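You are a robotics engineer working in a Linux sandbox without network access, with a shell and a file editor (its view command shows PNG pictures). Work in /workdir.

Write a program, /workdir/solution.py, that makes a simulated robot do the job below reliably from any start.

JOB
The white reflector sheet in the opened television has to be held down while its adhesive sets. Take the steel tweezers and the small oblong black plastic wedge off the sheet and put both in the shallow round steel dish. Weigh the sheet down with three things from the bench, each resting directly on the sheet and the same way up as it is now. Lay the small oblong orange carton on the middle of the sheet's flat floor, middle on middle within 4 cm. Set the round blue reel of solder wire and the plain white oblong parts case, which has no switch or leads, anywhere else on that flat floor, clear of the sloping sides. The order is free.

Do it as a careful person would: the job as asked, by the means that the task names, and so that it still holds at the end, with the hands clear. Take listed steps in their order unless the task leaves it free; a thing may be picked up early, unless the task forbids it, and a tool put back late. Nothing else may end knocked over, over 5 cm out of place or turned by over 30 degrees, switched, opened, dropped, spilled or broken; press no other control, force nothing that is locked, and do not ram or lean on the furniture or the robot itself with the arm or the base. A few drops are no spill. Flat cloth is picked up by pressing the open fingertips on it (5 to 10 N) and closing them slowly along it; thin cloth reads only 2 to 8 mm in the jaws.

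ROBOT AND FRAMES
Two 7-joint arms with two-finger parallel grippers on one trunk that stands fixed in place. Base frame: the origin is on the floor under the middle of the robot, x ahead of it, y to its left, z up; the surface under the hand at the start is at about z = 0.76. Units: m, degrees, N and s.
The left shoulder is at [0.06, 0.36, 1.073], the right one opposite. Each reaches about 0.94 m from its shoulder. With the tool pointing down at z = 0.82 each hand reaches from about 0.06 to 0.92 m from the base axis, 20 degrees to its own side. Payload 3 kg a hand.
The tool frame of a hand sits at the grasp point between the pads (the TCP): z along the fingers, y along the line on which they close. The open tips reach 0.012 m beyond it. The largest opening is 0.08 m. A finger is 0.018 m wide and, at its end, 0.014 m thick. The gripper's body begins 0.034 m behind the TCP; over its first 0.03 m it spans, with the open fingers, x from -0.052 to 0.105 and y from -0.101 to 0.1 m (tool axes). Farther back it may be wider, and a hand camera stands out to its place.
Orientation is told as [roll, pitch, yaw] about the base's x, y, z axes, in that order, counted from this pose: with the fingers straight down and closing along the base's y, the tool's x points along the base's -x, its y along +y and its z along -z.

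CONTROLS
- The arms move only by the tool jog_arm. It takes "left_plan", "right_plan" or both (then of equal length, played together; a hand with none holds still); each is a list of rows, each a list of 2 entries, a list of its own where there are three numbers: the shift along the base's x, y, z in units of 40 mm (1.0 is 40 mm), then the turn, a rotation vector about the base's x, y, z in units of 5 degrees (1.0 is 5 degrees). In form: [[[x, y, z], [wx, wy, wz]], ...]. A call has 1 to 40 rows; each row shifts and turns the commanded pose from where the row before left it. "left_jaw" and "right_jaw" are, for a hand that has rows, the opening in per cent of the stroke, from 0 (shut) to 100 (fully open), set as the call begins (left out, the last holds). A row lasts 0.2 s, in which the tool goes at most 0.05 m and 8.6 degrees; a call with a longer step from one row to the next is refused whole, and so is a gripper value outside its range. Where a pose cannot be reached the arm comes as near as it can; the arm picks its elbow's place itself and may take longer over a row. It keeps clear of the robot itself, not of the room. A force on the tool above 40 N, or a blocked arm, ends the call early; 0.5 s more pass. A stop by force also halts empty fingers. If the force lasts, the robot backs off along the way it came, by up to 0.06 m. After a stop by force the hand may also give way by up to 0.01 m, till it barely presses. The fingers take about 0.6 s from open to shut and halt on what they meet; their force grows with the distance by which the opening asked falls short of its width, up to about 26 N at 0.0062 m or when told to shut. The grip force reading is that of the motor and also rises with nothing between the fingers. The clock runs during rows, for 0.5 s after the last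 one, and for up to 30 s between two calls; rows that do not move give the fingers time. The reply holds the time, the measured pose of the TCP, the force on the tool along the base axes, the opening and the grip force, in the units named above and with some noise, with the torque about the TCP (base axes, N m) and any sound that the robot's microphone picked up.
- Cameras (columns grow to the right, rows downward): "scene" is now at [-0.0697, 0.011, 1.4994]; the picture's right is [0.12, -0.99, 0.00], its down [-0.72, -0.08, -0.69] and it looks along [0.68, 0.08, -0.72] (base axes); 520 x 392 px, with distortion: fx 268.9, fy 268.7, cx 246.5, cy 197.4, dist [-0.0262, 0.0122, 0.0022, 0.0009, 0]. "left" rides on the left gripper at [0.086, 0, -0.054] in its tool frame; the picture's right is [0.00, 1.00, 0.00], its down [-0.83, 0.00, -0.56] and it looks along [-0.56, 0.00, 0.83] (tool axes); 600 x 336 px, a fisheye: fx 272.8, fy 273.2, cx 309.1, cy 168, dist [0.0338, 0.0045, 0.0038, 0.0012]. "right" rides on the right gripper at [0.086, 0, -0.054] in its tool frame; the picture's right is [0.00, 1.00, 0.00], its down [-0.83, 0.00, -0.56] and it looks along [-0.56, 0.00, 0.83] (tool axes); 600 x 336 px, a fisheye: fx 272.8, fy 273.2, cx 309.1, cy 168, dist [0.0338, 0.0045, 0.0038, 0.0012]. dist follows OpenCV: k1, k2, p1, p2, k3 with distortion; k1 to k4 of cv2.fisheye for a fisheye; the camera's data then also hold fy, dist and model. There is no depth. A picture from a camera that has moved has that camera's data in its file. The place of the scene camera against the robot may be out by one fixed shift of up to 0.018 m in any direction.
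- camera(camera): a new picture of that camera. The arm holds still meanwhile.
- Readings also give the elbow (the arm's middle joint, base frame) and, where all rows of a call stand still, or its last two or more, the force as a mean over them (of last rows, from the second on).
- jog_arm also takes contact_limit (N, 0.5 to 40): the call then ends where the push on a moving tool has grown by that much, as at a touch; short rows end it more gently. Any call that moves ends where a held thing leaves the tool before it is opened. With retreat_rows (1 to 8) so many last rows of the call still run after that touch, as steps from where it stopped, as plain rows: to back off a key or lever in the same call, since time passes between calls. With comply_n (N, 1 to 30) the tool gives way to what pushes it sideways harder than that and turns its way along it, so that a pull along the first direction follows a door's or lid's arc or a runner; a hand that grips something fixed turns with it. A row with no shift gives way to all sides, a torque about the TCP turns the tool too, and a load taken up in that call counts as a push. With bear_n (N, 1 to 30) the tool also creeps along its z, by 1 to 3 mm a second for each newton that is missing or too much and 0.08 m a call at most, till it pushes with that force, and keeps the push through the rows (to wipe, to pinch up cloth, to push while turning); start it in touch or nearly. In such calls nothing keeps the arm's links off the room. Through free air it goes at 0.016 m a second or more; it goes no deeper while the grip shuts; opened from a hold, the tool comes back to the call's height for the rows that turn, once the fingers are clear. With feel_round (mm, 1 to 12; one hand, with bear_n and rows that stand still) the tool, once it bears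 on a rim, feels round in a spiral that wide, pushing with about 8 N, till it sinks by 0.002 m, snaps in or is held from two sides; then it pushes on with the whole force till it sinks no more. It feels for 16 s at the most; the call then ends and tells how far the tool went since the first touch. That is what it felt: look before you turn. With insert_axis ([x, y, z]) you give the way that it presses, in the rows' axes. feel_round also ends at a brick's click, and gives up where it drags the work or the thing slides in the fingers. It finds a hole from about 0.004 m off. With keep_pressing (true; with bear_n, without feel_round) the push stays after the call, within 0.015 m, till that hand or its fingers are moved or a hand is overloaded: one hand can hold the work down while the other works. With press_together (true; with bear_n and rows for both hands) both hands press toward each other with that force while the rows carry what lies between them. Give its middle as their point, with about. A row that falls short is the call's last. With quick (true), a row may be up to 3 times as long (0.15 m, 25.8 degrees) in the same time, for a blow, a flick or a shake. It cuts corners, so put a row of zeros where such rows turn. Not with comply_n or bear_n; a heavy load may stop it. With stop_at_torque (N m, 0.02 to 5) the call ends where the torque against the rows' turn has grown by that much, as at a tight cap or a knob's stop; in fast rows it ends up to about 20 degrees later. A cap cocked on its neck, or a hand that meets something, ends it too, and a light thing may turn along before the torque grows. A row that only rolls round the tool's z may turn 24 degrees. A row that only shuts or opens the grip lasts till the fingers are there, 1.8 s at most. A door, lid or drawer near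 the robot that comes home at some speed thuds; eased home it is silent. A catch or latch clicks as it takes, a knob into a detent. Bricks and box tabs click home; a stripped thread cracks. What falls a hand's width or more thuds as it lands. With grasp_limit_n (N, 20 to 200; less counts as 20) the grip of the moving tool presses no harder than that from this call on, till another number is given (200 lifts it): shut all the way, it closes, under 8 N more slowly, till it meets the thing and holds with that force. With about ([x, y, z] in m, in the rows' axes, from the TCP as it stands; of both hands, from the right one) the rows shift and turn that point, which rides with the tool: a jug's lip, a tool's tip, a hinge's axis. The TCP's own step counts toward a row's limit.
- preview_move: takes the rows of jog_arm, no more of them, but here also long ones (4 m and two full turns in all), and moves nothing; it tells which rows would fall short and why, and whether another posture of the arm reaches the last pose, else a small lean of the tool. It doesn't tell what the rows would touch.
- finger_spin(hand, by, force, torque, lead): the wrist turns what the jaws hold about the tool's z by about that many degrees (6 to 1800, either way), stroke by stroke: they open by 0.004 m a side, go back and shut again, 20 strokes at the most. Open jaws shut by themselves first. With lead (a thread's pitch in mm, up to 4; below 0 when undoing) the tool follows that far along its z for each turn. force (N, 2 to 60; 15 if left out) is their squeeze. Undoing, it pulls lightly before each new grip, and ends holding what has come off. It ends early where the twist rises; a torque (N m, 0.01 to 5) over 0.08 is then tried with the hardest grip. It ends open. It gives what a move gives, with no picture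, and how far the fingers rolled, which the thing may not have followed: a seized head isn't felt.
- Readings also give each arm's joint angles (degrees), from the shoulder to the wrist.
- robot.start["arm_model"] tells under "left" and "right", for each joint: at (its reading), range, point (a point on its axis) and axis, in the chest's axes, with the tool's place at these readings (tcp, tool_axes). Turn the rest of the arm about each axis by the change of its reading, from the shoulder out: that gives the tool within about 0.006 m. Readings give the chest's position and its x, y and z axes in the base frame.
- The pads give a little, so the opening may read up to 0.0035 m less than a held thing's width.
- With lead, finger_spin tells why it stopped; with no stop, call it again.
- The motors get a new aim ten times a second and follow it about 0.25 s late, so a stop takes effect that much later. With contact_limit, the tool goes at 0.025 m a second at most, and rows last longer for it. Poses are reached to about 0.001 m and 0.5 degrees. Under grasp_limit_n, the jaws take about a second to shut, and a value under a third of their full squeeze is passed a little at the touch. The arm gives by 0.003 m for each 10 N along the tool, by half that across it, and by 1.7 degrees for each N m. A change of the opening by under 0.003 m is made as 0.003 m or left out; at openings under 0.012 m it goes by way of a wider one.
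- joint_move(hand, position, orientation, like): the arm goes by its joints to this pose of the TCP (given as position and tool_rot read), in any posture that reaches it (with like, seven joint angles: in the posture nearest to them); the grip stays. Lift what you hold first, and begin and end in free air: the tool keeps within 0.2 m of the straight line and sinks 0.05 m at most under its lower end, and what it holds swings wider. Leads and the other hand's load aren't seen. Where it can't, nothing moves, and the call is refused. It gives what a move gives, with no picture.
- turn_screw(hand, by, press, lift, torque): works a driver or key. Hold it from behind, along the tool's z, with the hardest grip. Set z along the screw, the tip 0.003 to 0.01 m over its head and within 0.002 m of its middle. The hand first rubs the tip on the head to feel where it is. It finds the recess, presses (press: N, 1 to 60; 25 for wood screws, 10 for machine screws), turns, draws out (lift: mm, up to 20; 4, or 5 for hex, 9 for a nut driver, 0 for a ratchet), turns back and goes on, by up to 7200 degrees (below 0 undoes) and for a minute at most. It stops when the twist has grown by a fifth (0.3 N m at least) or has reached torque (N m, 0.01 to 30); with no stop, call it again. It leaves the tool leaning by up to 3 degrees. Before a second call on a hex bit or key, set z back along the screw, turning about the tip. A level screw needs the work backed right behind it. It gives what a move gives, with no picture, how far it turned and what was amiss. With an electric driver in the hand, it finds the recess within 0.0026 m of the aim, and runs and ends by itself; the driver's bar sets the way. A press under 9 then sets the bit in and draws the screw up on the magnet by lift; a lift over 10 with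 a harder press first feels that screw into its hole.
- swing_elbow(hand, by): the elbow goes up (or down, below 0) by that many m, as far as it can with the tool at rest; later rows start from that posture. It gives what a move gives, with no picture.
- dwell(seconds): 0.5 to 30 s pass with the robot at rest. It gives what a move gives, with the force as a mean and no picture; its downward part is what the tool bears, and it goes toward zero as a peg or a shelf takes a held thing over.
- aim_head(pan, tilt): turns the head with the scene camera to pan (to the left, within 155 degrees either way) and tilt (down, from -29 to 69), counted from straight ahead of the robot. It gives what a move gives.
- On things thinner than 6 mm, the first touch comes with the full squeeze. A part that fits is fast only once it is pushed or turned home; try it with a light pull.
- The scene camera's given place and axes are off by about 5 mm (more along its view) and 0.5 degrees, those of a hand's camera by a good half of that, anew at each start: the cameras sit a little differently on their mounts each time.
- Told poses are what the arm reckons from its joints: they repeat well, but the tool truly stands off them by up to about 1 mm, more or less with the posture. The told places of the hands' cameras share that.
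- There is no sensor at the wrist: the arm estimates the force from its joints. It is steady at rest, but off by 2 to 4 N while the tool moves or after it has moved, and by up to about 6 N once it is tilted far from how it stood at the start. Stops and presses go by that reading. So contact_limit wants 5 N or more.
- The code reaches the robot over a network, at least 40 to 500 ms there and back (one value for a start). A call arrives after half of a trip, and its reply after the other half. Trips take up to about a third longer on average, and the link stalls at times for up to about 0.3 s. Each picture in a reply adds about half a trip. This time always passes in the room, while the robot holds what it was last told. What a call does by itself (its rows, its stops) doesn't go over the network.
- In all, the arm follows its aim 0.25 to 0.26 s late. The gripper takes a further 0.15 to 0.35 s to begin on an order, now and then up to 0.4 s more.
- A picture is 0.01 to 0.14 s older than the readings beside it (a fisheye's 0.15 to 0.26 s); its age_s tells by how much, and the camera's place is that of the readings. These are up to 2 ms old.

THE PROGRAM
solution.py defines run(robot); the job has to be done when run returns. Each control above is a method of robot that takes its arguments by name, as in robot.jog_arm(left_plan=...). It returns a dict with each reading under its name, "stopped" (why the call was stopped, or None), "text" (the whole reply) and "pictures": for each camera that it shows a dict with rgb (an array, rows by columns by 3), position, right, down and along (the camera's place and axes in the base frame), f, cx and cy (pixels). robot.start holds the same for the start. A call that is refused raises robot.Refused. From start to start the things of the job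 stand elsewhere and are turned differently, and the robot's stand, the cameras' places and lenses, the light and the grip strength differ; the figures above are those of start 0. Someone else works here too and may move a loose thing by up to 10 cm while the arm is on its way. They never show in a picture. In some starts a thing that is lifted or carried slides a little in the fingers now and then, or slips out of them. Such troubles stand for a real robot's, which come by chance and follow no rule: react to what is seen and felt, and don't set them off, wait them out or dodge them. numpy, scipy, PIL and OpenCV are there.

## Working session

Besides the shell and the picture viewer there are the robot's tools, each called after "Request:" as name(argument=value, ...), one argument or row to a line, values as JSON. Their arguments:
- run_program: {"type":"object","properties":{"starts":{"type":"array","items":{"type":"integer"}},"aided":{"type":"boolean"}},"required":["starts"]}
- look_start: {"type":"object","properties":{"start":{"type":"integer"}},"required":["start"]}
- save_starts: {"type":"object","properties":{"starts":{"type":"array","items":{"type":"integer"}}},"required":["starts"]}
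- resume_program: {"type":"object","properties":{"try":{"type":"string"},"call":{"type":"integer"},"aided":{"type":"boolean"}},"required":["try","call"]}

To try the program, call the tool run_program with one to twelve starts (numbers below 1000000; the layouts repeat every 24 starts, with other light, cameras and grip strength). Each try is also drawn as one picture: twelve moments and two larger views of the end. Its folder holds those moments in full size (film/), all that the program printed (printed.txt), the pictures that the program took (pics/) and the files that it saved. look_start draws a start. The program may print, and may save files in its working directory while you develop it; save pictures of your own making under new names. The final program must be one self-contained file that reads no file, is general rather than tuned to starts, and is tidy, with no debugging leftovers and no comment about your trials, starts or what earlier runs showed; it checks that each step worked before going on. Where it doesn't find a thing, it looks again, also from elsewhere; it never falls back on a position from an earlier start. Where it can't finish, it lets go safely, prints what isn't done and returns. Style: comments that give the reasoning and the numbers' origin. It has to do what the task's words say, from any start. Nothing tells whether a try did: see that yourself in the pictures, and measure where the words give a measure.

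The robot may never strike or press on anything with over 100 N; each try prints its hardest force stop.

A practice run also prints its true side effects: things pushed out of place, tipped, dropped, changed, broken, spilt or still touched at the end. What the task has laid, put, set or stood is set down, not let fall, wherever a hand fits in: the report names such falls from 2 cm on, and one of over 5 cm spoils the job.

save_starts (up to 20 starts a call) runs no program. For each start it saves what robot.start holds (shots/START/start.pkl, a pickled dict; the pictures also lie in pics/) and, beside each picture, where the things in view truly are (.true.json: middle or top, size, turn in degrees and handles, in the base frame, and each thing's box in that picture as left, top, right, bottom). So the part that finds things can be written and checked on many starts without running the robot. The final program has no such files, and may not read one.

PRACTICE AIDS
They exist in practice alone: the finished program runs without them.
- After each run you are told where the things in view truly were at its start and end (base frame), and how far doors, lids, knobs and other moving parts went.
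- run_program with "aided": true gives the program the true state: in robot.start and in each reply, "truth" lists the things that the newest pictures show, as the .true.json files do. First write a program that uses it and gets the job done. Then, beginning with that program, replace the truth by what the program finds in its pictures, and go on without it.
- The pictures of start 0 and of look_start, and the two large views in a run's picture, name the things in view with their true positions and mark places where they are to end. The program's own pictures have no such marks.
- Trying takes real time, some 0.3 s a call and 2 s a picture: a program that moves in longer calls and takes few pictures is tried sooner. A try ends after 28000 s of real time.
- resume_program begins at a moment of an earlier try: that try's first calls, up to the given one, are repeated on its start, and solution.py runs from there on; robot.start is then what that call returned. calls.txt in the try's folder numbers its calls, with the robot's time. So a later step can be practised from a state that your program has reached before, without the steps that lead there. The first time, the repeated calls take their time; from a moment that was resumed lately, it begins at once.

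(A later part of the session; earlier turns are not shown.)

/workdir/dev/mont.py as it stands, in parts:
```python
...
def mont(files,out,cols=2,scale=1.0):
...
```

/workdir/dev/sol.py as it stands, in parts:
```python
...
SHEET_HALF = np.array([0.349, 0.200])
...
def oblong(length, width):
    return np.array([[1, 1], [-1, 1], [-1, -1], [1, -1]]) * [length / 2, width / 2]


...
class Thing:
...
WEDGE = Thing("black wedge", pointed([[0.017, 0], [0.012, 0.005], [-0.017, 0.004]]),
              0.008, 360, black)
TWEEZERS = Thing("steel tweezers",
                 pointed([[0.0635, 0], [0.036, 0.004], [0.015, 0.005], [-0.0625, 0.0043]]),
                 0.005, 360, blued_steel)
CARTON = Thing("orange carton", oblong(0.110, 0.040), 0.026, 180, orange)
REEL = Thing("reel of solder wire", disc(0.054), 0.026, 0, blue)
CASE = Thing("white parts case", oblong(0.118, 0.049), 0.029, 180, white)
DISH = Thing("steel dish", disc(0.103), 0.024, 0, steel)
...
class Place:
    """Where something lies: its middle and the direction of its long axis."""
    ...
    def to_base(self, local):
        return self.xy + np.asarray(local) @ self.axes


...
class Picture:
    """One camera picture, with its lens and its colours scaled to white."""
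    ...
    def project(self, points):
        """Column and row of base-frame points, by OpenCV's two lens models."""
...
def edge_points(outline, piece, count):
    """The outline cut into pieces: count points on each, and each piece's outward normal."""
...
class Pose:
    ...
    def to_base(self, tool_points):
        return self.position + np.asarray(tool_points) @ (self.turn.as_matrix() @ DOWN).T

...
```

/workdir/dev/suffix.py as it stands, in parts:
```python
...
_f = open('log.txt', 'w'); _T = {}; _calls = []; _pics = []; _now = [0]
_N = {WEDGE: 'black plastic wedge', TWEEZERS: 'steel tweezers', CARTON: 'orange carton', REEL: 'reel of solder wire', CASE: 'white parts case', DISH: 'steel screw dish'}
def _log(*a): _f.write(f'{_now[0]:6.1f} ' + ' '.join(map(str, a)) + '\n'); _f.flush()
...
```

```bash
cd /workdir; cat > dev/f.sh <<'E'
awk -v a=$2 -v b=$3 '$1>=a && $1<=b' runs/$1/log.txt | sed 's/contact_limit/lim/; s/array//g; s/, /,/g; s/stopped in row/STOP/' | cut -c1-${4:-150}; echo
E
sh dev/f.sh 007_start11 170 204; sh dev/f.sh 007_start11 262 299;  ls runs/007_start11/film
```

```text
 172.0   jog left 18 {'left_jaw': 100.0} [0.8064,0.121,0.8996] [-0.1,-10.0,-17.8] F [0.2,1.3,-1.1] w 0.0797 q [6,50,16,73,-16,49,7]  
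 173.0   jog left 2 {} [0.8064,0.1211,0.8996] [-0.1,-10.1,-17.8] F [0.3,1.4,-1.1] w 0.0797 q [6,50,16,73,-16,49,7]  
 173.0 FIND orange carton pic 15 r 0.13 none true ([0.918,0.084,0.775],-105.0,0) 0.0s
 178.6   jog left 24 {'left_jaw': 0.0} [0.8063,0.1207,0.8993] [0.1,10.0,162.0] F [1.1,0.7,-0.3] w 0.0 q [-10,58,43,71,-43,56,-161]  
 180.6   jog left 6 {} [0.9147,0.0861,0.8306] [0.2,45.6,162.2] F [-1.3,0.7,-1.1] w 0.0 q [2,82,32,43,-57,17,-154]  
 182.4   jog left 6 {'lim': 10} [0.9149,0.0858,0.8077] [0.2,45.7,162.2] F [-1.3,1.0,-1.1] w 0.0 q [4,88,33,37,-56,17,-157]  
 184.9   jog left 13 {'lim': 7} [0.9157,0.0867,0.803] [0.2,45.7,162.3] F [0.4,0.6,-1.1] w 0.0 q [4,89,33,34,-55,18,-159] STOP 10 (left hand): the forc
 186.0   jog left 2 {} [0.9152,0.0859,0.8027] [0.1,45.8,162.2] F [1.6,0.4,1.1] w 0.0 q [4,89,33,35,-55,18,-159]  
 192.2   jog left 28 {'lim': 18} [0.7911,0.126,0.8015] [0.1,45.8,162.2] F [0.1,0.7,-1.5] w 0.0 q [8,58,5,75,-122,-4,-66]  
 193.5   jog left 3 {} [0.7906,0.1271,0.8591] [0.2,45.8,162.2] F [0.1,1.5,-0.8] w 0.0 q [18,52,-10,79,-108,-11,-70]  
 196.3   jog left 7 {} [0.763,0.1331,0.9] [0.1,0.1,162.1] F [0.3,1.4,-0.7] w 0.0 q [-11,53,42,76,-36,64,-163]  
 196.3 SEARCH orange carton
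 201.9   jog left 25 {'left_jaw': 100.0} [0.7055,0.1524,0.9504] [-0.3,-0.1,-7.4] F [0.2,0.0,-1.0] w 0.0799 q [7,30,12,95,-7,55,15]  
 202.9   jog left 2 {} [0.7055,0.1526,0.9501] [-0.3,0.0,-7.5] F [0.3,0.2,-1.0] w 0.0799 q [7,30,12,95,-7,56,14]  
 202.9 FIND orange carton pic 16 r 0.2 none true ([0.914,0.084,0.775],-105.0,0) 0.0s
 202.9 DRAW_NEARER orange carton

 267.2   jog left 25 {'left_jaw': 100.0} [0.7067,0.1511,0.9497] [-0.1,-0.2,-7.1] F [-0.1,-0.5,-0.8] w 0.0799 q [11,30,8,95,-5,55,14]  
 268.2   jog left 2 {} [0.7068,0.1511,0.9495] [0.0,-0.1,-7.3] F [-0.1,-0.5,-0.7] w 0.0799 q [11,30,8,95,-5,55,14]  
 268.2 FIND orange carton pic 20 r 0.2 none true ([0.792,0.122,0.775],-106.0,0) 0.0s
 272.4   jog left 14 {'left_jaw': 100.0} [0.7907,0.1236,0.8597] [0.0,0.2,-106.0] F [-0.1,-1.2,-0.7] w 0.0799 q [4,57,22,64,-21,62,-79]  
 273.5   jog left 2 {} [0.791,0.1227,0.8597] [0.1,0.2,-105.8] F [0.2,0.1,-1.0] w 0.0799 q [5,57,22,64,-21,62,-79]  
 273.5 FIND orange carton pic 21 r 0.13 none true ([0.792,0.122,0.775],-106.0,0) 0.0s
 273.5    -> left Grip(pose=Pose(xy=([0.792,0.122]),z=0.778,yaw=-106.0,lean=([0.,0.])),opening=0.08,turn=0,height=0.017,cost=0.6120011938007744)
 273.5 PICK left orange carton 
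 274.7   jog left 2 {'left_jaw': 100.0} [0.7915,0.123,0.8243] [0.1,0.2,-105.8] F [0.3,0.3,-0.2] w 0.0799 q [5,61,21,64,-22,59,-79]  
 277.5   jog left 11 {'lim': 10} [0.7909,0.1229,0.7782] [0.1,0.2,-105.8] F [-1.3,0.7,-0.2] w 0.0799 q [6,66,20,61,-22,56,-79]  
 279.5   jog left 5 {'left_jaw': 0.0} [0.7909,0.1229,0.7784] [0.0,0.2,-105.8] F [-1.0,0.8,0.1] w 0.0394 q [6,66,20,61,-22,56,-79]  
 280.9   jog left 4 {} [0.7907,0.1232,0.8601] [0.0,0.2,-105.8] F [-0.1,0.0,-0.5] w 0.0394 q [5,57,21,64,-20,62,-79]  
 280.9 PUT left orange carton 
 280.9 CARRY left orange carton  
 285.2   jog left 17 {} [0.4393,0.3626,0.8602] [-0.2,-0.2,-89.8] F [1.0,-0.8,-0.1] w 0.0394 q [-26,-2,27,160,3,22,-93]  
 285.2    -> Berth(place=Place(xy=([0.43924001,0.36252818]),yaw=270.0896,score=0.0),pose=Pose(xy=([0.43924001,0.36252818]),z=0.789,yaw=-89.91039999999
 286.2   jog left 2 {} [0.4393,0.3633,0.8451] [-0.2,-0.2,-89.8] F [-0.6,-0.5,0.1] w 0.0394 q [-27,1,26,160,-1,20,-90]  
 289.0   jog left 11 {'lim': 10} [0.4392,0.3634,0.7949] [-0.2,-0.2,-89.8] F [0.0,1.2,0.5] w 0.0394 q [-22,12,17,158,-19,11,-77]  
 291.8   jog left 13 {'lim': 5} [0.4397,0.3631,0.7877] [-0.3,-0.1,-89.7] F [0.2,0.5,1.8] w 0.0394 q [-21,14,15,157,-21,10,-75] STOP 11 (left hand): th
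 292.8   jog left 2 {} [0.4396,0.3629,0.7885] [-0.3,-0.1,-89.7] F [0.2,0.5,0.5] w 0.0394 q [-21,14,15,157,-20,10,-75]  
 294.8   jog left 5 {'left_jaw': 77.5} [0.4391,0.3629,0.7883] [-0.2,-0.1,-89.7] F [-0.6,0.6,0.4] w 0.0624 q [-21,14,15,158,-20,10,-75]  
 296.1   jog left 3 {} [0.4388,0.3628,0.8592] [-0.2,-0.2,-89.8] F [0.3,2.0,-1.8] w 0.0624 q [-28,-2,28,160,4,22,-93]  
 296.1 CONFIRM left orange carton
 297.6   jog left 2 {'left_jaw': 100.0} [0.4389,0.3627,0.8798] [0.2,-0.2,-89.8] F [0.1,1.1,-0.4] w 0.0799 q [-27,-7,28,160,8,26,-96]  
 298.6   jog left 2 {} [0.4389,0.3626,0.8798] [0.2,-0.2,-89.7] F [0.1,1.1,-0.3] w 0.0799 q [-27,-7,28,160,8,26,-96]  
 298.6 FIND orange carton pic 22 r 0.05 none true ([0.439,0.362,0.785],-88.0,1) 0.0s
 298.6 APPROACH white parts case

00_0s.png
01_21s.png
02_44s.png
03_69s.png
04_95s.png
05_124s.png
06_148s.png
07_192s.png
08_244s.png
09_308s.png
10_388s.png
11_462s.png
```

View /workdir/runs/007_start11/film.png

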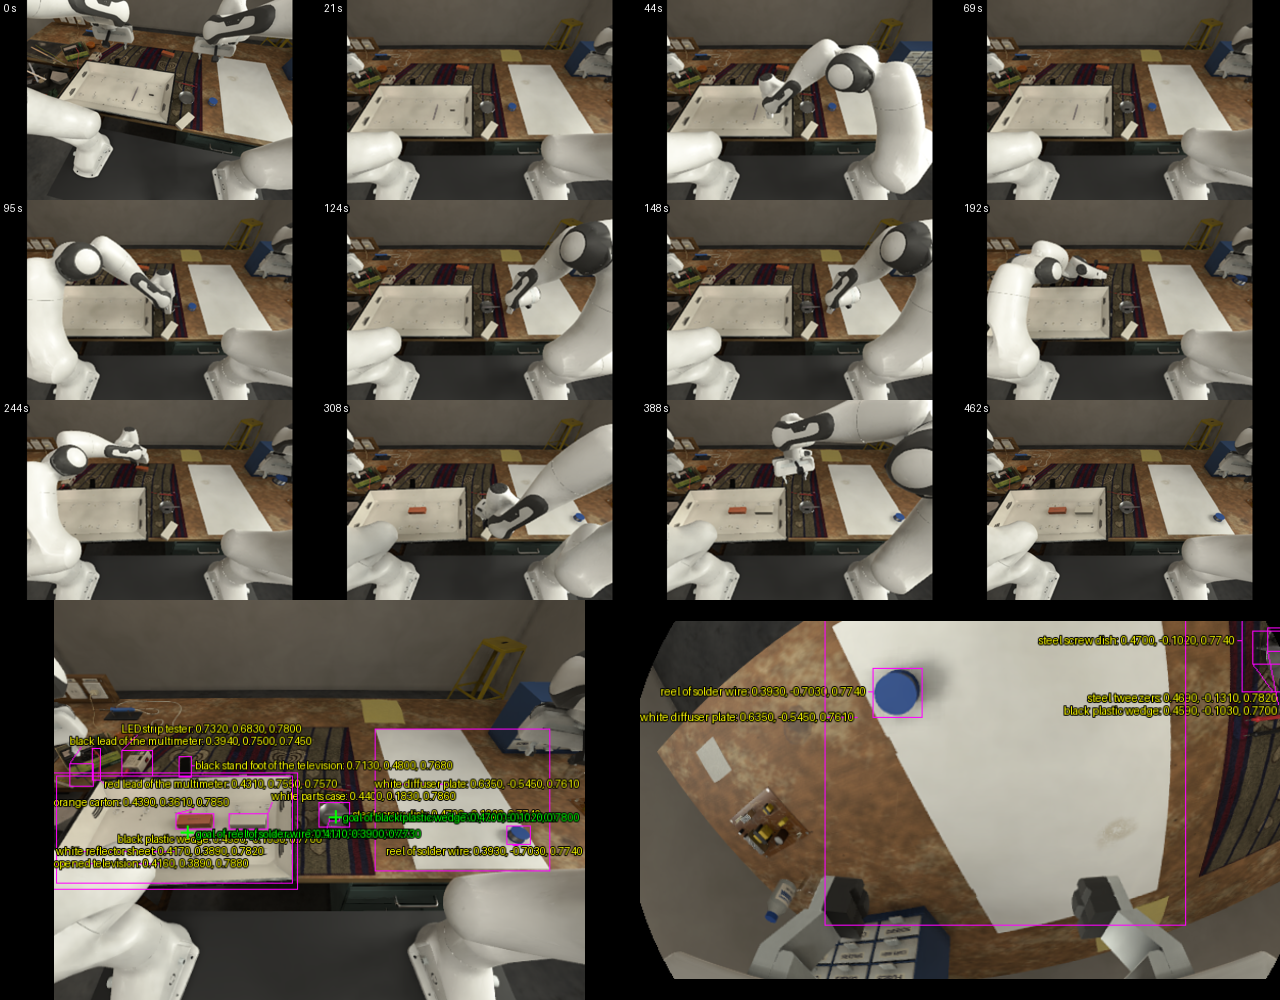

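```bash
cd /workdir
cat > dev/data.py <<'E'
import pickle,glob,cv2,numpy as np,sys
sys.path.insert(0,'/workdir/dev')
import sol
from sol import *
N={'black plastic wedge':WEDGE,'steel tweezers':TWEEZERS,'orange carton':CARTON,'reel of solder wire':REEL,'white parts case':CASE,'steel screw dish':DISH}
def load(run):
    d=pickle.load(open(f'{run}/finds.pkl','rb')); out=[]
    for p in d['pics']:
        p['data']['rgb']=cv2.imdecode(p['data']['rgb'],1)
        q=Picture(p['data'],p['white']); q.valid=cv2.imdecode(p['valid'],0); q.truth=p['truth']; out.append(q)
    return out,d['calls']
def show(q,label=''):
    im=np.ascontiguousarray(q.data['rgb'][...,::-1]); c,_=cv2.findContours(q.valid,cv2.RETR_LIST,cv2.CHAIN_APPROX_NONE); cv2.drawContours(im,c,-1,(0,160,0),1)
    cv2.putText(im,label,(40,14),0,0.45,(0,255,255),1); return im
def draw(im,q,thing,place,z,col=(255,0,255)):
    P=place.to_base(thing.outline); px=q.project(np.column_stack([P,np.broadcast_to(z,len(P))])); cv2.polylines(im,[(px*16).round().astype('i4')],True,col,1,cv2.LINE_AA,4)
E
cat > /tmp/t.py <<'E'
import sys; sys.path.insert(0,'dev')
from data import *; from mont import mont
ims=[]
for r,ks in(('007_start11',[0,2,3,4]),('007_start2',[0,3])):
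    P,C=load('runs/'+r)
    for k in ks:
        im=show(P[k],f'{r} {k} {P[k].white}'); draw(im,P[k],Thing('',np.concatenate(edge_points(oblong(*2*SHEET_HALF),0.02,1)[0]),0,0,0),Place(*C[0]['sheet']),0.809); ims.append(im)
mont(ims,'dev/m1.png',3)
E
python3 /tmp/t.py
```

```text
(no output)
```

View /workdir/dev/m1.png

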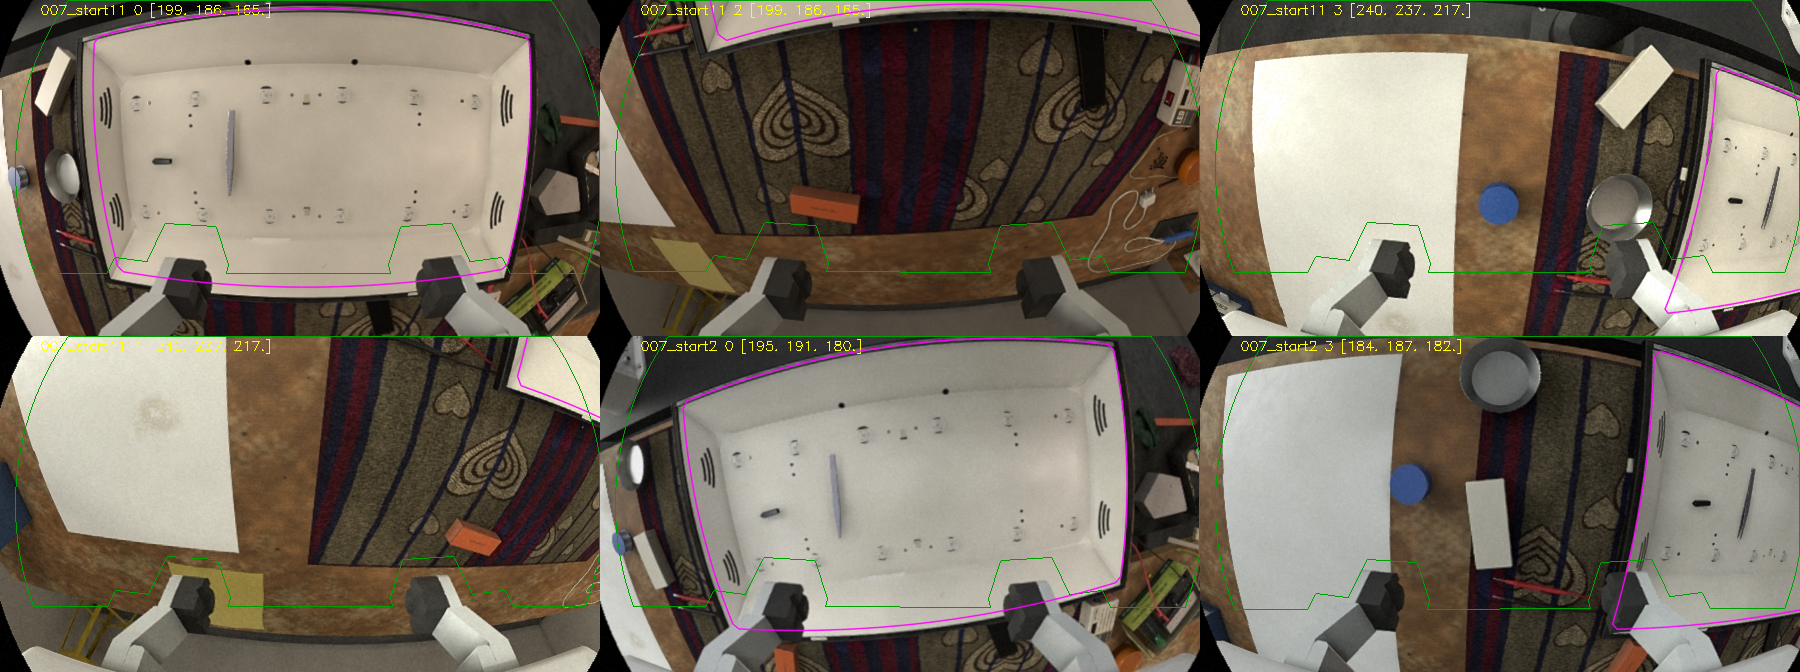

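```bash
cd /workdir && cat build.py && wc -l src/*.py dev/*.py && cat src/a_model.py src/colours.py
```

```text
import sys,glob
s=''.join(open(f).read() for f in sorted(glob.glob('src/[a-z]_*.py'))).replace('#COLOURS\n',open('src/colours.py').read())
open('dev/sol.py','w').write(s)
mode=sys.argv[1] if len(sys.argv)>1 else 'final'
if mode=='lib': sys.exit()
if mode!='final': s+=f'\nUSE_TRUTH={mode=="truth"}\n'+open('dev/suffix.py').read()
for extra in sys.argv[2:]: s+=open(extra).read()
open('solution.py','w').write(s)
   190 src/a_model.py
   128 src/b_vision.py
   216 src/c_arm.py
    29 src/colours.py
   157 src/d_plan.py
   353 src/e_job.py
    16 dev/cam.py
    16 dev/data.py
    39 dev/lib0.py
    16 dev/list.py
    13 dev/mont.py
  1072 dev/sol.py
    60 dev/suffix.py
  2305 total
"""Clear the reflector sheet of an opened television and weigh it down.

The head camera finds the television and the hand cameras find everything
else, by fitting each thing's known outline and colour to a rectified picture.
Every thing then goes through one cycle: look from just above it, grip, carry
low, set down by touch, look again. What is not where it belongs after that
look (moved by someone, missed, slipped out) goes through the cycle anew.

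Units are m, degrees and N, in the base frame. Sizes of things were measured on
the things themselves; those of the robot come from its description.
"""
from dataclasses import dataclass, field, replace
from itertools import product

import cv2
import numpy as np
from scipy.spatial.transform import Rotation

# ------------------------------------------------------------------ the bench

BENCH_Z = 0.761             # between the bare top (0.760) and the blanket (0.762)
FLOOR_Z = 0.772             # the sheet's flat floor
SHEET_EDGE_Z = 0.809        # where the sloping sides meet the black frame
FRAME_Z = 0.814             # top of that frame, the highest thing to cross
FLOOR_HALF = np.array([0.298, 0.122])   # half sizes, along and across the set
SHEET_HALF = np.array([0.349, 0.200])
FRAME_HALF = np.array([0.364, 0.211])
# Two rows of LED lenses stand through the floor, 0.088 to each side of its
# middle. Between them a thing rests on the sheet and on nothing else.
BAND_HALF = np.array([0.280, 0.070])
FLOOR_SHIFT = 0.005         # the near side is steeper, so the floor lies this much nearer

DISH_FLOOR_Z = 0.766
DISH_FLOOR_R = 0.039
# The tweezers are longer than the dish is wide. They lie in it with the joined
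# end on its floor and the points over the rim: 0.020 of rise in 0.085.
TWEEZERS_PITCH = 14.0


class Trouble(Exception):
    """A step did not work out; the text says which."""


def unit(angle):
    return np.array([np.cos(np.radians(angle)), np.sin(np.radians(angle))])


def bearing(vector):
    return float(np.degrees(np.arctan2(vector[1], vector[0])))


def norm(vector):
    return np.linalg.norm(vector, axis=-1)


def ramp(value, zero, one):
    """0 where value is at or beyond `zero`, 1 at or beyond `one`, linear between."""
    return np.clip((value - zero) / (one - zero), 0.0, 1.0)


def oblong(length, width):
    return np.array([[1, 1], [-1, 1], [-1, -1], [1, -1]]) * [length / 2, width / 2]


def disc(diameter):
    return np.array([unit(a) for a in range(0, 360, 18)]) * diameter / 2


def pointed(half_outline):
    """A whole outline from its left half, listed from the point to the blunt end."""
    half = np.array(half_outline)
    return np.vstack([half, half[:0:-1] * [1, -1]])


#COLOURS


@dataclass(eq=False)
class Thing:
    name: str
    outline: np.ndarray     # seen from above, counter-clockwise, long axis along x
    height: float
    period: int             # the turn after which it looks the same; 0 if round
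    colour: object

    @property
    def length(self):
        return float(np.ptp(self.outline[:, 0]))

    @property
    def width(self):
        return float(np.ptp(self.outline[:, 1]))


WEDGE = Thing("black wedge", pointed([[0.017, 0], [0.012, 0.005], [-0.017, 0.004]]),
              0.008, 360, black)
TWEEZERS = Thing("steel tweezers",
                 pointed([[0.0635, 0], [0.036, 0.004], [0.015, 0.005], [-0.0625, 0.0043]]),
                 0.005, 360, blued_steel)
CARTON = Thing("orange carton", oblong(0.110, 0.040), 0.026, 180, orange)
REEL = Thing("reel of solder wire", disc(0.054), 0.026, 0, blue)
CASE = Thing("white parts case", oblong(0.118, 0.049), 0.029, 180, white)
DISH = Thing("steel dish", disc(0.103), 0.024, 0, steel)
SMALL = (WEDGE, TWEEZERS)
WEIGHTS = (CARTON, REEL, CASE)


@dataclass
class Place:
    """Where something lies: its middle and the direction of its long axis."""
    xy: np.ndarray
    yaw: float = 0.0
    score: float = 0.0      # how well the picture agreed, 0 to 1

    @property
    def axes(self):
        return np.array([unit(self.yaw), unit(self.yaw + 90)])

    def to_local(self, xy):
        return (xy - self.xy) @ self.axes.T

    def to_base(self, local):
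        return self.xy + np.asarray(local) @ self.axes


class Bench:
    """What is known of the bench: the television and the things last seen."""

    def __init__(self, sheet):
        self.sheet = sheet
        self.at = {}

    @property
    def floor(self):
        across = self.sheet.axes[1]
        away = across * np.sign(across[0])
        return Place(self.sheet.xy - FLOOR_SHIFT * away, self.sheet.yaw)

    def ground(self, xy, margin=0.0):
        """Height of bench or television under xy, the walls thickened by margin."""
        local = np.abs(self.sheet.to_local(xy))
        up_the_side = ramp(local + margin, FLOOR_HALF, SHEET_HALF).max(axis=-1)
        inside = np.where(up_the_side < 1, FLOOR_Z + up_the_side * (SHEET_EDGE_Z - FLOOR_Z), FRAME_Z)
        return np.where((local - margin < FRAME_HALF).all(axis=-1), inside, BENCH_Z)

    def gap(self, thing, xy, place=None):
        """Distance from xy to the thing's footprint, below 0 inside it."""
        local = (place or self.at[thing]).to_local(xy)
        if not thing.period:
            return norm(local) - thing.width / 2
        return (np.abs(local) - [thing.length / 2, thing.width / 2]).max(axis=-1)

    def headroom(self, points, ignore, margin=0.005):
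        """Least height of the points over all that stands within margin of them.

        The margin covers what the hand cameras are off by (about 0.003).
        """
        xy = points[:, :2]
        top = self.ground(xy, 2 * margin)
        for thing, place in self.at.items():
            if thing not in ignore:
                height = self.support(thing) + thing.height
                top = np.where(self.gap(thing, xy) < margin, np.maximum(top, height), top)
        return float((points[:, 2] - top).min())

    def in_dish(self, thing):
        # The middle must be well inside the rim, or the tweezers would tip out over it.
        return (thing in SMALL and thing in self.at and DISH in self.at
                and self.gap(DISH, self.at[thing].xy) < -0.008)

    def support(self, thing):
        return DISH_FLOOR_Z if self.in_dish(thing) else float(self.ground(self.at[thing].xy))

    def band_margin(self, thing, place):
        """How far the whole footprint keeps inside the free band of the floor."""
        return float((BAND_HALF - np.abs(self.floor.to_local(place.to_base(thing.outline)))).min())

    def is_done(self, thing):
        if thing not in self.at:
            return False
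        if thing in SMALL:
            return bool(self.in_dish(thing))
        place = self.at[thing]
        off_middle = norm(place.xy - self.floor.xy)
        # The lenses begin 0.007 outside the band, which leaves 0.003 for measuring.
        if self.band_margin(thing, place) < -0.003:
            return False
        if thing is CARTON:
            return bool(off_middle < 0.025)     # 0.04 is allowed; the rest is for measuring
        return self.is_done(CARTON) or bool(self.gap(thing, self.floor.xy) > CARTON.length / 2)
# How much a pixel looks like each material, 0 to 1. The channels come scaled so
# that the sheet reads 1, which takes out the light's and the camera's cast.

def orange(r, g, b):
    # Carton: g/r 0.48, b/r 0.30. Wood has g/r 0.7; in red cloth and plastic b exceeds g.
    return ramp(g / r, 0.68, 0.60) * ramp((g - b) / r, 0.0, 0.06) * ramp(r, 0.30, 0.45)


def blue(r, g, b):
    # Flange: r/b 0.25 at b 0.8. The blanket's blue stripes stay under b 0.35.
    return ramp(r / b, 0.70, 0.55) * ramp(b, 0.33, 0.48)


def white(r, g, b):
    return ramp(g, 0.45, 0.62) * ramp(np.abs(r - b) / g, 0.30, 0.18)


def steel(r, g, b):
    # Grey of any brightness, as it mirrors the room. The olive cloth has b/r 0.75.
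    return ramp(b / r, 0.82, 0.92) * ramp(b / r, 1.7, 1.45) * ramp(g, 0.12, 0.20)


def blued_steel(r, g, b):
    # The tweezers: b/g 1.2. A tester probe of their size lies nearby, but is black.
    return ramp(b / g, 1.02, 1.09) * ramp(b / g, 1.6, 1.4) * ramp(g, 0.17, 0.26)


def black(r, g, b):
    return ramp(np.maximum(r, b), 0.50, 0.32) * ramp(np.abs(r - b), 0.09, 0.05)
```

```bash
cd /workdir && cat src/b_vision.py src/c_arm.py
```

```text
# --------------------------------------------------------------------- seeing

class Picture:
    """One camera picture, with its lens and its colours scaled to white."""

    def __init__(self, data, white=None):
        self.data = data
        self.position = np.asarray(data["position"], float)
        self.axes = np.array([data["right"], data["down"], data["along"]], float)
        rgb = np.asarray(data["rgb"], np.float32)
        if white is None:       # sheet or diffuser plate fill the brightest sixth of such a view
            grey = rgb.sum(axis=2)
            white = np.median(rgb[grey >= np.percentile(grey, 84)], axis=0)
        self.white = white
        self.rgb = np.maximum(rgb / white, 0.01).astype(np.float32)
        self.valid = np.ones(rgb.shape[:2], np.uint8)

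    def project(self, points):
        """Column and row of base-frame points, by OpenCV's two lens models."""
        x, y, z = np.moveaxis((points - self.position) @ self.axes.T, -1, 0)
        k = self.data["dist"]
        if self.data["model"] == "fisheye":
            off_axis = np.hypot(x, y) + 1e-9
            angle = np.arctan2(off_axis, z)
            scale = angle * np.polyval([k[3], k[2], k[1], k[0], 1], angle ** 2) / off_axis
            u, v = x * scale, y * scale
        else:
            x, y = x / np.maximum(z, 0.01), y / np.maximum(z, 0.01)
            r2 = np.minimum(x * x + y * y, 3.0)     # the polynomial holds only within the picture
            scale = np.polyval([k[4], k[1], k[0], 1], r2)
            u = x * scale + 2 * k[2] * x * y + k[3] * (r2 + 2 * x * x)
            v = y * scale + 2 * k[3] * x * y + k[2] * (r2 + 2 * y * y)
        return np.stack([self.data["cx"] + self.data["f"] * u,
                         self.data["cy"] + self.data["fy"] * v], axis=-1).astype(np.float32)

    def hide_hand(self, pose, opening):
        """Mark the fingers, the gripper's body and the fisheye's dark corners as no evidence."""
        rows, columns = np.indices(self.valid.shape)
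        self.valid[np.hypot(columns - self.data["cx"], rows - self.data["cy"]) > 1.08 * self.data["f"]] = 0
        half = opening / 2
        boxes = [((-0.03, 0.028), (-0.105, 0.105), (-0.05, -0.032))]
        for side in (-1, 1):    # each finger's pad and shank, 0.003 oversize
            boxes.append(((-0.012, 0.012), (side * (half - 0.004), side * (half + 0.018)), (-0.012, 0.015)))
            boxes.append(((-0.013, 0.014), (side * (half + 0.002), side * (half + 0.031)), (-0.04, -0.006)))
        for box in boxes:
            corners = self.project(pose.to_base(list(product(*box))))
            cv2.fillConvexPoly(self.valid, cv2.convexHull(corners.round().astype(np.int32)), 0)

    def aim(self, z):
        """Where the camera's axis meets the level z."""
        return (self.position + self.axes[2] * (z - self.position[2]) / self.axes[2, 2])[:2]

    def sample(self, xy, z):
        """Colour at a 2-D array of points, and whether the picture shows each."""
        pixels = self.project(np.dstack([xy, np.broadcast_to(z, xy.shape[:2])]))
        return (cv2.remap(self.rgb, pixels, None, cv2.INTER_LINEAR, borderMode=cv2.BORDER_REPLICATE),
                cv2.remap(self.valid, pixels, None, cv2.INTER_NEAREST).astype(np.float32))


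def grid(centre, half, cell):
    """A square of points round centre; rows run along the base's x, columns along its y."""
    steps = np.arange(-round(half / cell), round(half / cell) + 1) * cell
    return np.dstack(np.meshgrid(centre[0] + steps, centre[1] + steps, indexing="ij"))


def edge_points(outline, piece, count):
    """The outline cut into pieces: count points on each, and each piece's outward normal."""
    points, normals = [], []
    for a, b in zip(outline, np.roll(outline, -1, axis=0)):
        pieces = int(np.ceil(norm(b - a) / piece))
        parts = (np.arange(pieces * count) + 0.5) / (pieces * count)
        points += list((a + np.outer(parts, b - a)).reshape(pieces, count, 2))
        normals += [unit(bearing(b - a) - 90)] * pieces
    return np.array(points), np.array(normals)


def placed(local, poses):
    """Local points (n, 2) for each of the poses (m, 3: x, y, yaw), as (m, n, 2)."""
    cos, sin = unit(poses[:, 2:])
    return np.dstack([poses[:, :1] + cos * local[:, 0] - sin * local[:, 1],
                      poses[:, 1:2] + sin * local[:, 0] + cos * local[:, 1]])


def climb(score, place, shift, turn, rounds):
    """Refine a place on ever finer 5 x 5 x 5 grids; score rates an array of poses."""
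    best = np.append(place.xy, place.yaw)
    steps = np.array(list(product(range(-2, 3), range(-2, 3), range(-2, 3) if turn else [0])))
    for level in range(rounds):
        poses = best + steps * [shift, shift, turn] * 0.6 ** level
        scores = score(poses)
        best = poses[scores.argmax()]
    return Place(best[:2], float(best[2]), float(scores.max()))


def sheet_scores(picture, poses, depths):
    """The share of the sheet's outline that is white within and black without.

    The frame reads under 0.2 of the sheet; the wood round the diffuser plate,
    which is as large and as white, reads about 0.6 in red.
    """
    points, normals = edge_points(oblong(*2 * SHEET_HALF), 0.03, 1)
    total = 0
    for depth in depths:
        inner, seen_in = picture.sample(placed(points[:, 0] - depth * normals, poses), SHEET_EDGE_Z)
        outer, seen_out = picture.sample(placed(points[:, 0] + depth * normals, poses), SHEET_EDGE_Z)
        light, dark = inner.min(axis=2), outer.max(axis=2)
        total += (ramp(light, 0.3, 0.5) * ramp(dark / light, 0.6, 0.3) * seen_in * seen_out).mean(axis=1)
    return total / len(depths)


def fit_sheet(picture, guess):
    place = climb(lambda poses: sheet_scores(picture, poses, (0.008, 0.02, 0.04)), guess, 0.015, 2.0, 3)
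    place = climb(lambda poses: sheet_scores(picture, poses, (0.003, 0.006, 0.01)), place, 0.004, 0.6, 4)
    return place if place.score > 0.3 else None     # an arm may hide half of it


def find_sheet(picture):
    """Try the sheet everywhere on the bench, then refine the best few."""
    poses = np.array(list(product(np.arange(0.25, 0.9, 0.03), np.arange(-0.7, 0.7, 0.03), range(0, 180, 10))))
    scores = np.concatenate([sheet_scores(picture, part, (0.025,)) for part in np.array_split(poses, 10)])
    fits = [fit_sheet(picture, Place(pose[:2], pose[2])) for pose in poses[np.argsort(-scores)[:6]]]
    return max(filter(None, fits), key=lambda place: place.score, default=None)


def find_thing(picture, thing, xy, radius, ground):
    return None


# ------------------------------------------------------------------- the arms

OPEN = 0.080                # the largest opening
TIP = 0.012                 # the fingertips reach this far beyond the TCP
# Things are carried, and looked at, with the TCP at this height: a held box
# passes 0.03 over the frame, and what lies below is in the middle of the picture.
CARRY_Z = 0.860
# Upper arm and forearm span 0.720 when straight; 0.003 less keeps the elbow bent.
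ARM_SPAN = 0.717
WRIST_BACK, WRIST_ASIDE = 0.207, 0.088      # from the TCP to the wrist's centre
UPRIGHT_REACH = 0.795       # from the shoulder, fingers straight down, by these figures
# Nearer to the shoulder than this the elbow is folded to its stop and has to swing out.
FOLDED_REACH = 0.32
DOWN = np.diag([-1.0, 1.0, -1.0])           # tool axes at roll = pitch = yaw = 0
STILL = [[0.0, 0.0, 0.0], [0.0, 0.0, 0.0]]


@dataclass
class Pose:
    """A pose of the TCP. Yaw counts on past 180, as the wrist's last joint does."""
    xy: np.ndarray
    z: float
    yaw: float
    # The way the fingers point off the vertical: a level direction times degrees.
    lean: np.ndarray = field(default_factory=lambda: np.zeros(2))

    @property
    def position(self):
        return np.append(self.xy, self.z)

    @property
    def turn(self):
        swing = Rotation.from_rotvec([self.lean[1], -self.lean[0], 0], degrees=True)
        return swing * Rotation.from_euler("z", self.yaw, degrees=True)

    def to_base(self, tool_points):
        return self.position + np.asarray(tool_points) @ (self.turn.as_matrix() @ DOWN).T

    def at(self, z):
        return replace(self, z=z)

    def overhead(self):
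        return Pose(self.xy, CARRY_Z, self.yaw)


def hand_points(opening):
    """Points on the hand's underside in the tool frame: (fingers, body with camera)."""
    half = opening / 2
    profile = [(half, TIP), (half + 0.007, TIP), (half + 0.014, TIP), (half + 0.027, -0.020)]
    fingers = [(x, side * y, z) for x in (-0.009, 0, 0.009) for side in (-1, 1) for y, z in profile]
    body = list(product((-0.052, -0.02, 0.01, 0.035), np.linspace(-0.101, 0.101, 17), [-0.034]))
    camera = list(product(np.linspace(0.05, 0.105, 5), (-0.02, 0, 0.02), [-0.034]))
    return np.array(fingers), np.array(body + camera)


class Arm:
    def __init__(self, robot, side):
        self.robot, self.side = robot, side
        self.sign = 1 if side == "left" else -1
        self.reply = robot.start
        shoulder = np.add(self.reply["chest position"], self.reply["arm_model"][side]["point"][0])
        self.shoulder, self.shoulder_z = shoulder[:2], shoulder[2]
        self.pose = self.measured_pose()
        self.held = None
        self.white = None       # what its camera shows for white, once it has seen some

    @property
    def opening(self):
        return self.reply[f"{self.side}_width"]

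    def measured_pose(self):
        position = np.array(self.reply[f"{self.side}_position"])
        turn = Rotation.from_euler("xyz", self.reply[f"{self.side}_tool_rot"], degrees=True)
        fingers = turn.apply([0, 0, -1])
        lean = unit(bearing(fingers)) * np.degrees(np.arccos(min(1.0, -fingers[2])))
        pose = Pose(position[:2], position[2], 0.0, lean)
        yaw = bearing((pose.turn.inv() * turn).apply([1, 0, 0]))
        # The last joint tells which of the equal angles the wrist is really wound to.
        wound = self.heading(pose.xy) + self.sign * self.reply[f"{self.side}_joint angles"][6]
        return replace(pose, yaw=yaw + 360 * round((wound - yaw) / 360))

    def heading(self, xy):
        return bearing(xy - self.shoulder)

    def radius(self, xy):
        return norm(xy - self.shoulder)

    def reach(self, z, lean):
        """How far from the shoulder the TCP gets with the fingers leaning outward."""
        cos, sin = unit(lean)
        drop = self.shoulder_z - (z + WRIST_BACK * cos - WRIST_ASIDE * sin)
        return np.sqrt(ARM_SPAN ** 2 - drop ** 2) + WRIST_BACK * sin + WRIST_ASIDE * cos

    def wound(self, pose):
        """The pose with its yaw as near as can be to the middle of the last joint (-45)."""
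        middle = self.heading(pose.xy) - self.sign * 45
        return replace(pose, yaw=pose.yaw + 360 * round((middle - pose.yaw) / 360))

    def strain(self, pose):
        """A cost for a wound pose: near 0 where it is easy, infinite out of reach."""
        radius = self.radius(pose.xy)
        twist = abs(pose.yaw - self.heading(pose.xy) + self.sign * 45)
        # The joint goes 164 each way; a swung elbow uses up to 15 of that.
        if radius > UPRIGHT_REACH or twist > 150:
            return np.inf
        return float(ramp(radius, 0.74, UPRIGHT_REACH) + 8 * ramp(radius, FOLDED_REACH, 0.2)
                     + ramp(twist, 120, 150) + twist / 600)

    def rows(self, start, end, step, turn):
        """Rows from start to end: straight, but round the shoulder, with soft ends."""
        angle = abs(end.yaw - start.yaw) + norm(end.lean - start.lean)
        count = int(np.ceil(max(norm(end.position - start.position) / step, angle / turn, 1)))
        nearest = min(self.radius(start.xy), self.radius(end.xy), FOLDED_REACH)
        rows, last = [], start
        for part in np.append((np.arange(count) + 0.5) / count, 1.0):
            xy = start.xy + part * (end.xy - start.xy)
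            xy = self.shoulder + unit(self.heading(xy)) * max(self.radius(xy), nearest)
            pose = Pose(xy, start.z + part * (end.z - start.z), start.yaw + part * (end.yaw - start.yaw),
                        start.lean + part * (end.lean - start.lean))
            spin = (pose.turn * last.turn.inv()).as_rotvec(degrees=True)
            rows.append([((pose.position - last.position) / 0.04).tolist(), (spin / 5).tolist()])
            last = pose
        return rows

    def can_follow(self, poses):
        """Ask the robot whether this chain of poses is in reach and clear of itself."""
        chain = [self.pose] + poses
        rows = [row for a, b in zip(chain, chain[1:]) for row in self.rows(a, b, 0.15, 45)]
        try:
            return "fall short" not in self.robot.preview_move(**{f"{self.side}_plan": rows})["text"]
        except self.robot.Refused:
            return False

    def play(self, rows, end, opening=None, **options):
        """Run rows that lead to end. False if the robot stopped them early."""
        if opening is not None:
            options[f"{self.side}_jaw"] = float(np.clip(100 * opening / OPEN, 0, 100))
        for first in range(0, len(rows), 40):
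            self.reply = self.robot.jog_arm(**{f"{self.side}_plan": rows[first:first + 40]}, **options)
            self.pose = self.measured_pose()
            if self.reply["stopped"]:
                return False
        # Rows add to the commanded pose, which the reading misses by about
        # 0.001: count on from the commanded one as long as the two agree.
        if self.is_at(end, 0.0025, 1.2):
            self.pose = end
        return True

    def is_at(self, pose, distance, angle):
        return (norm(self.pose.position - pose.position) < distance
                and np.degrees((self.pose.turn * pose.turn.inv()).magnitude()) < angle)

    def move(self, pose, opening=None):
        """Go through free air; more gently with a thing in the fingers."""
        step, turn = (0.028, 6.0) if self.held else (0.040, 8.0)
        for _ in range(2):      # a second go takes up what a long move fell short by
            finished = self.play(self.rows(self.pose, pose, step, turn), pose, opening)
            self.check_hold()
            if not finished:
                raise Trouble(f"the {self.side} arm was stopped: {self.reply['stopped']}")
            if self.is_at(pose, 0.004, 2.5):
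                return
        raise Trouble(f"the {self.side} arm did not get to its pose")

    def rise(self):
        if self.pose.z < CARRY_Z - 0.004:
            self.move(self.pose.at(CARRY_Z))

    def travel(self, pose, opening=None):
        self.rise()
        self.move(pose, opening)

    def park(self):
        """High up at its own side, out of the other arm's way and of the head's view."""
        pose = Pose(self.shoulder + 0.45 * unit(self.sign * 35), 1.08, self.sign * 20)
        if not self.is_at(pose, 0.01, 5):
            self.travel(pose)

    def feel_to(self, pose, force, step):
        """Move until the push on the tool has grown by force. True if it touched."""
        touched = not self.play(self.rows(self.pose, pose, step, 3.0), pose, contact_limit=force)
        self.check_hold()
        return touched

    def touch_down(self, pose, beyond=0.005, force=5):
        """Go down to a touch expected at pose. Returns how much higher it ended.

        The force reading jumps by up to 4 N as the arm sets off, so the quick
        part stops at 10 N. The last 0.006 go at 0.005 m/s: with the stop 0.25 s
        late, that presses little more than a millimetre too far.
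        """
        if not self.feel_to(pose.at(pose.z + 0.006), 10, 0.005):
            self.feel_to(pose.at(pose.z - beyond), force, 0.001)
        return self.pose.z - pose.z

    def nudge(self, up):
        pose = self.pose.at(self.pose.z + up)
        self.play(self.rows(self.pose, pose, 0.002, 3.0), pose)

    def set_jaws(self, opening):
        # Five rows and the pause after them cover 0.75 s of delay and 0.6 s of stroke.
        self.play([STILL] * 5, self.pose, opening)

    def check_hold(self):
        if self.held and (self.opening < 0.4 * self.held.width
                          or "left the" in (self.reply["stopped"] or "")):
            thing, self.held = self.held, None
            raise Slipped(thing, self.pose.xy)


class Slipped(Trouble):
    def __init__(self, thing, xy):
        super().__init__(f"the {thing.name} slipped out of the fingers")
        self.xy = xy
```

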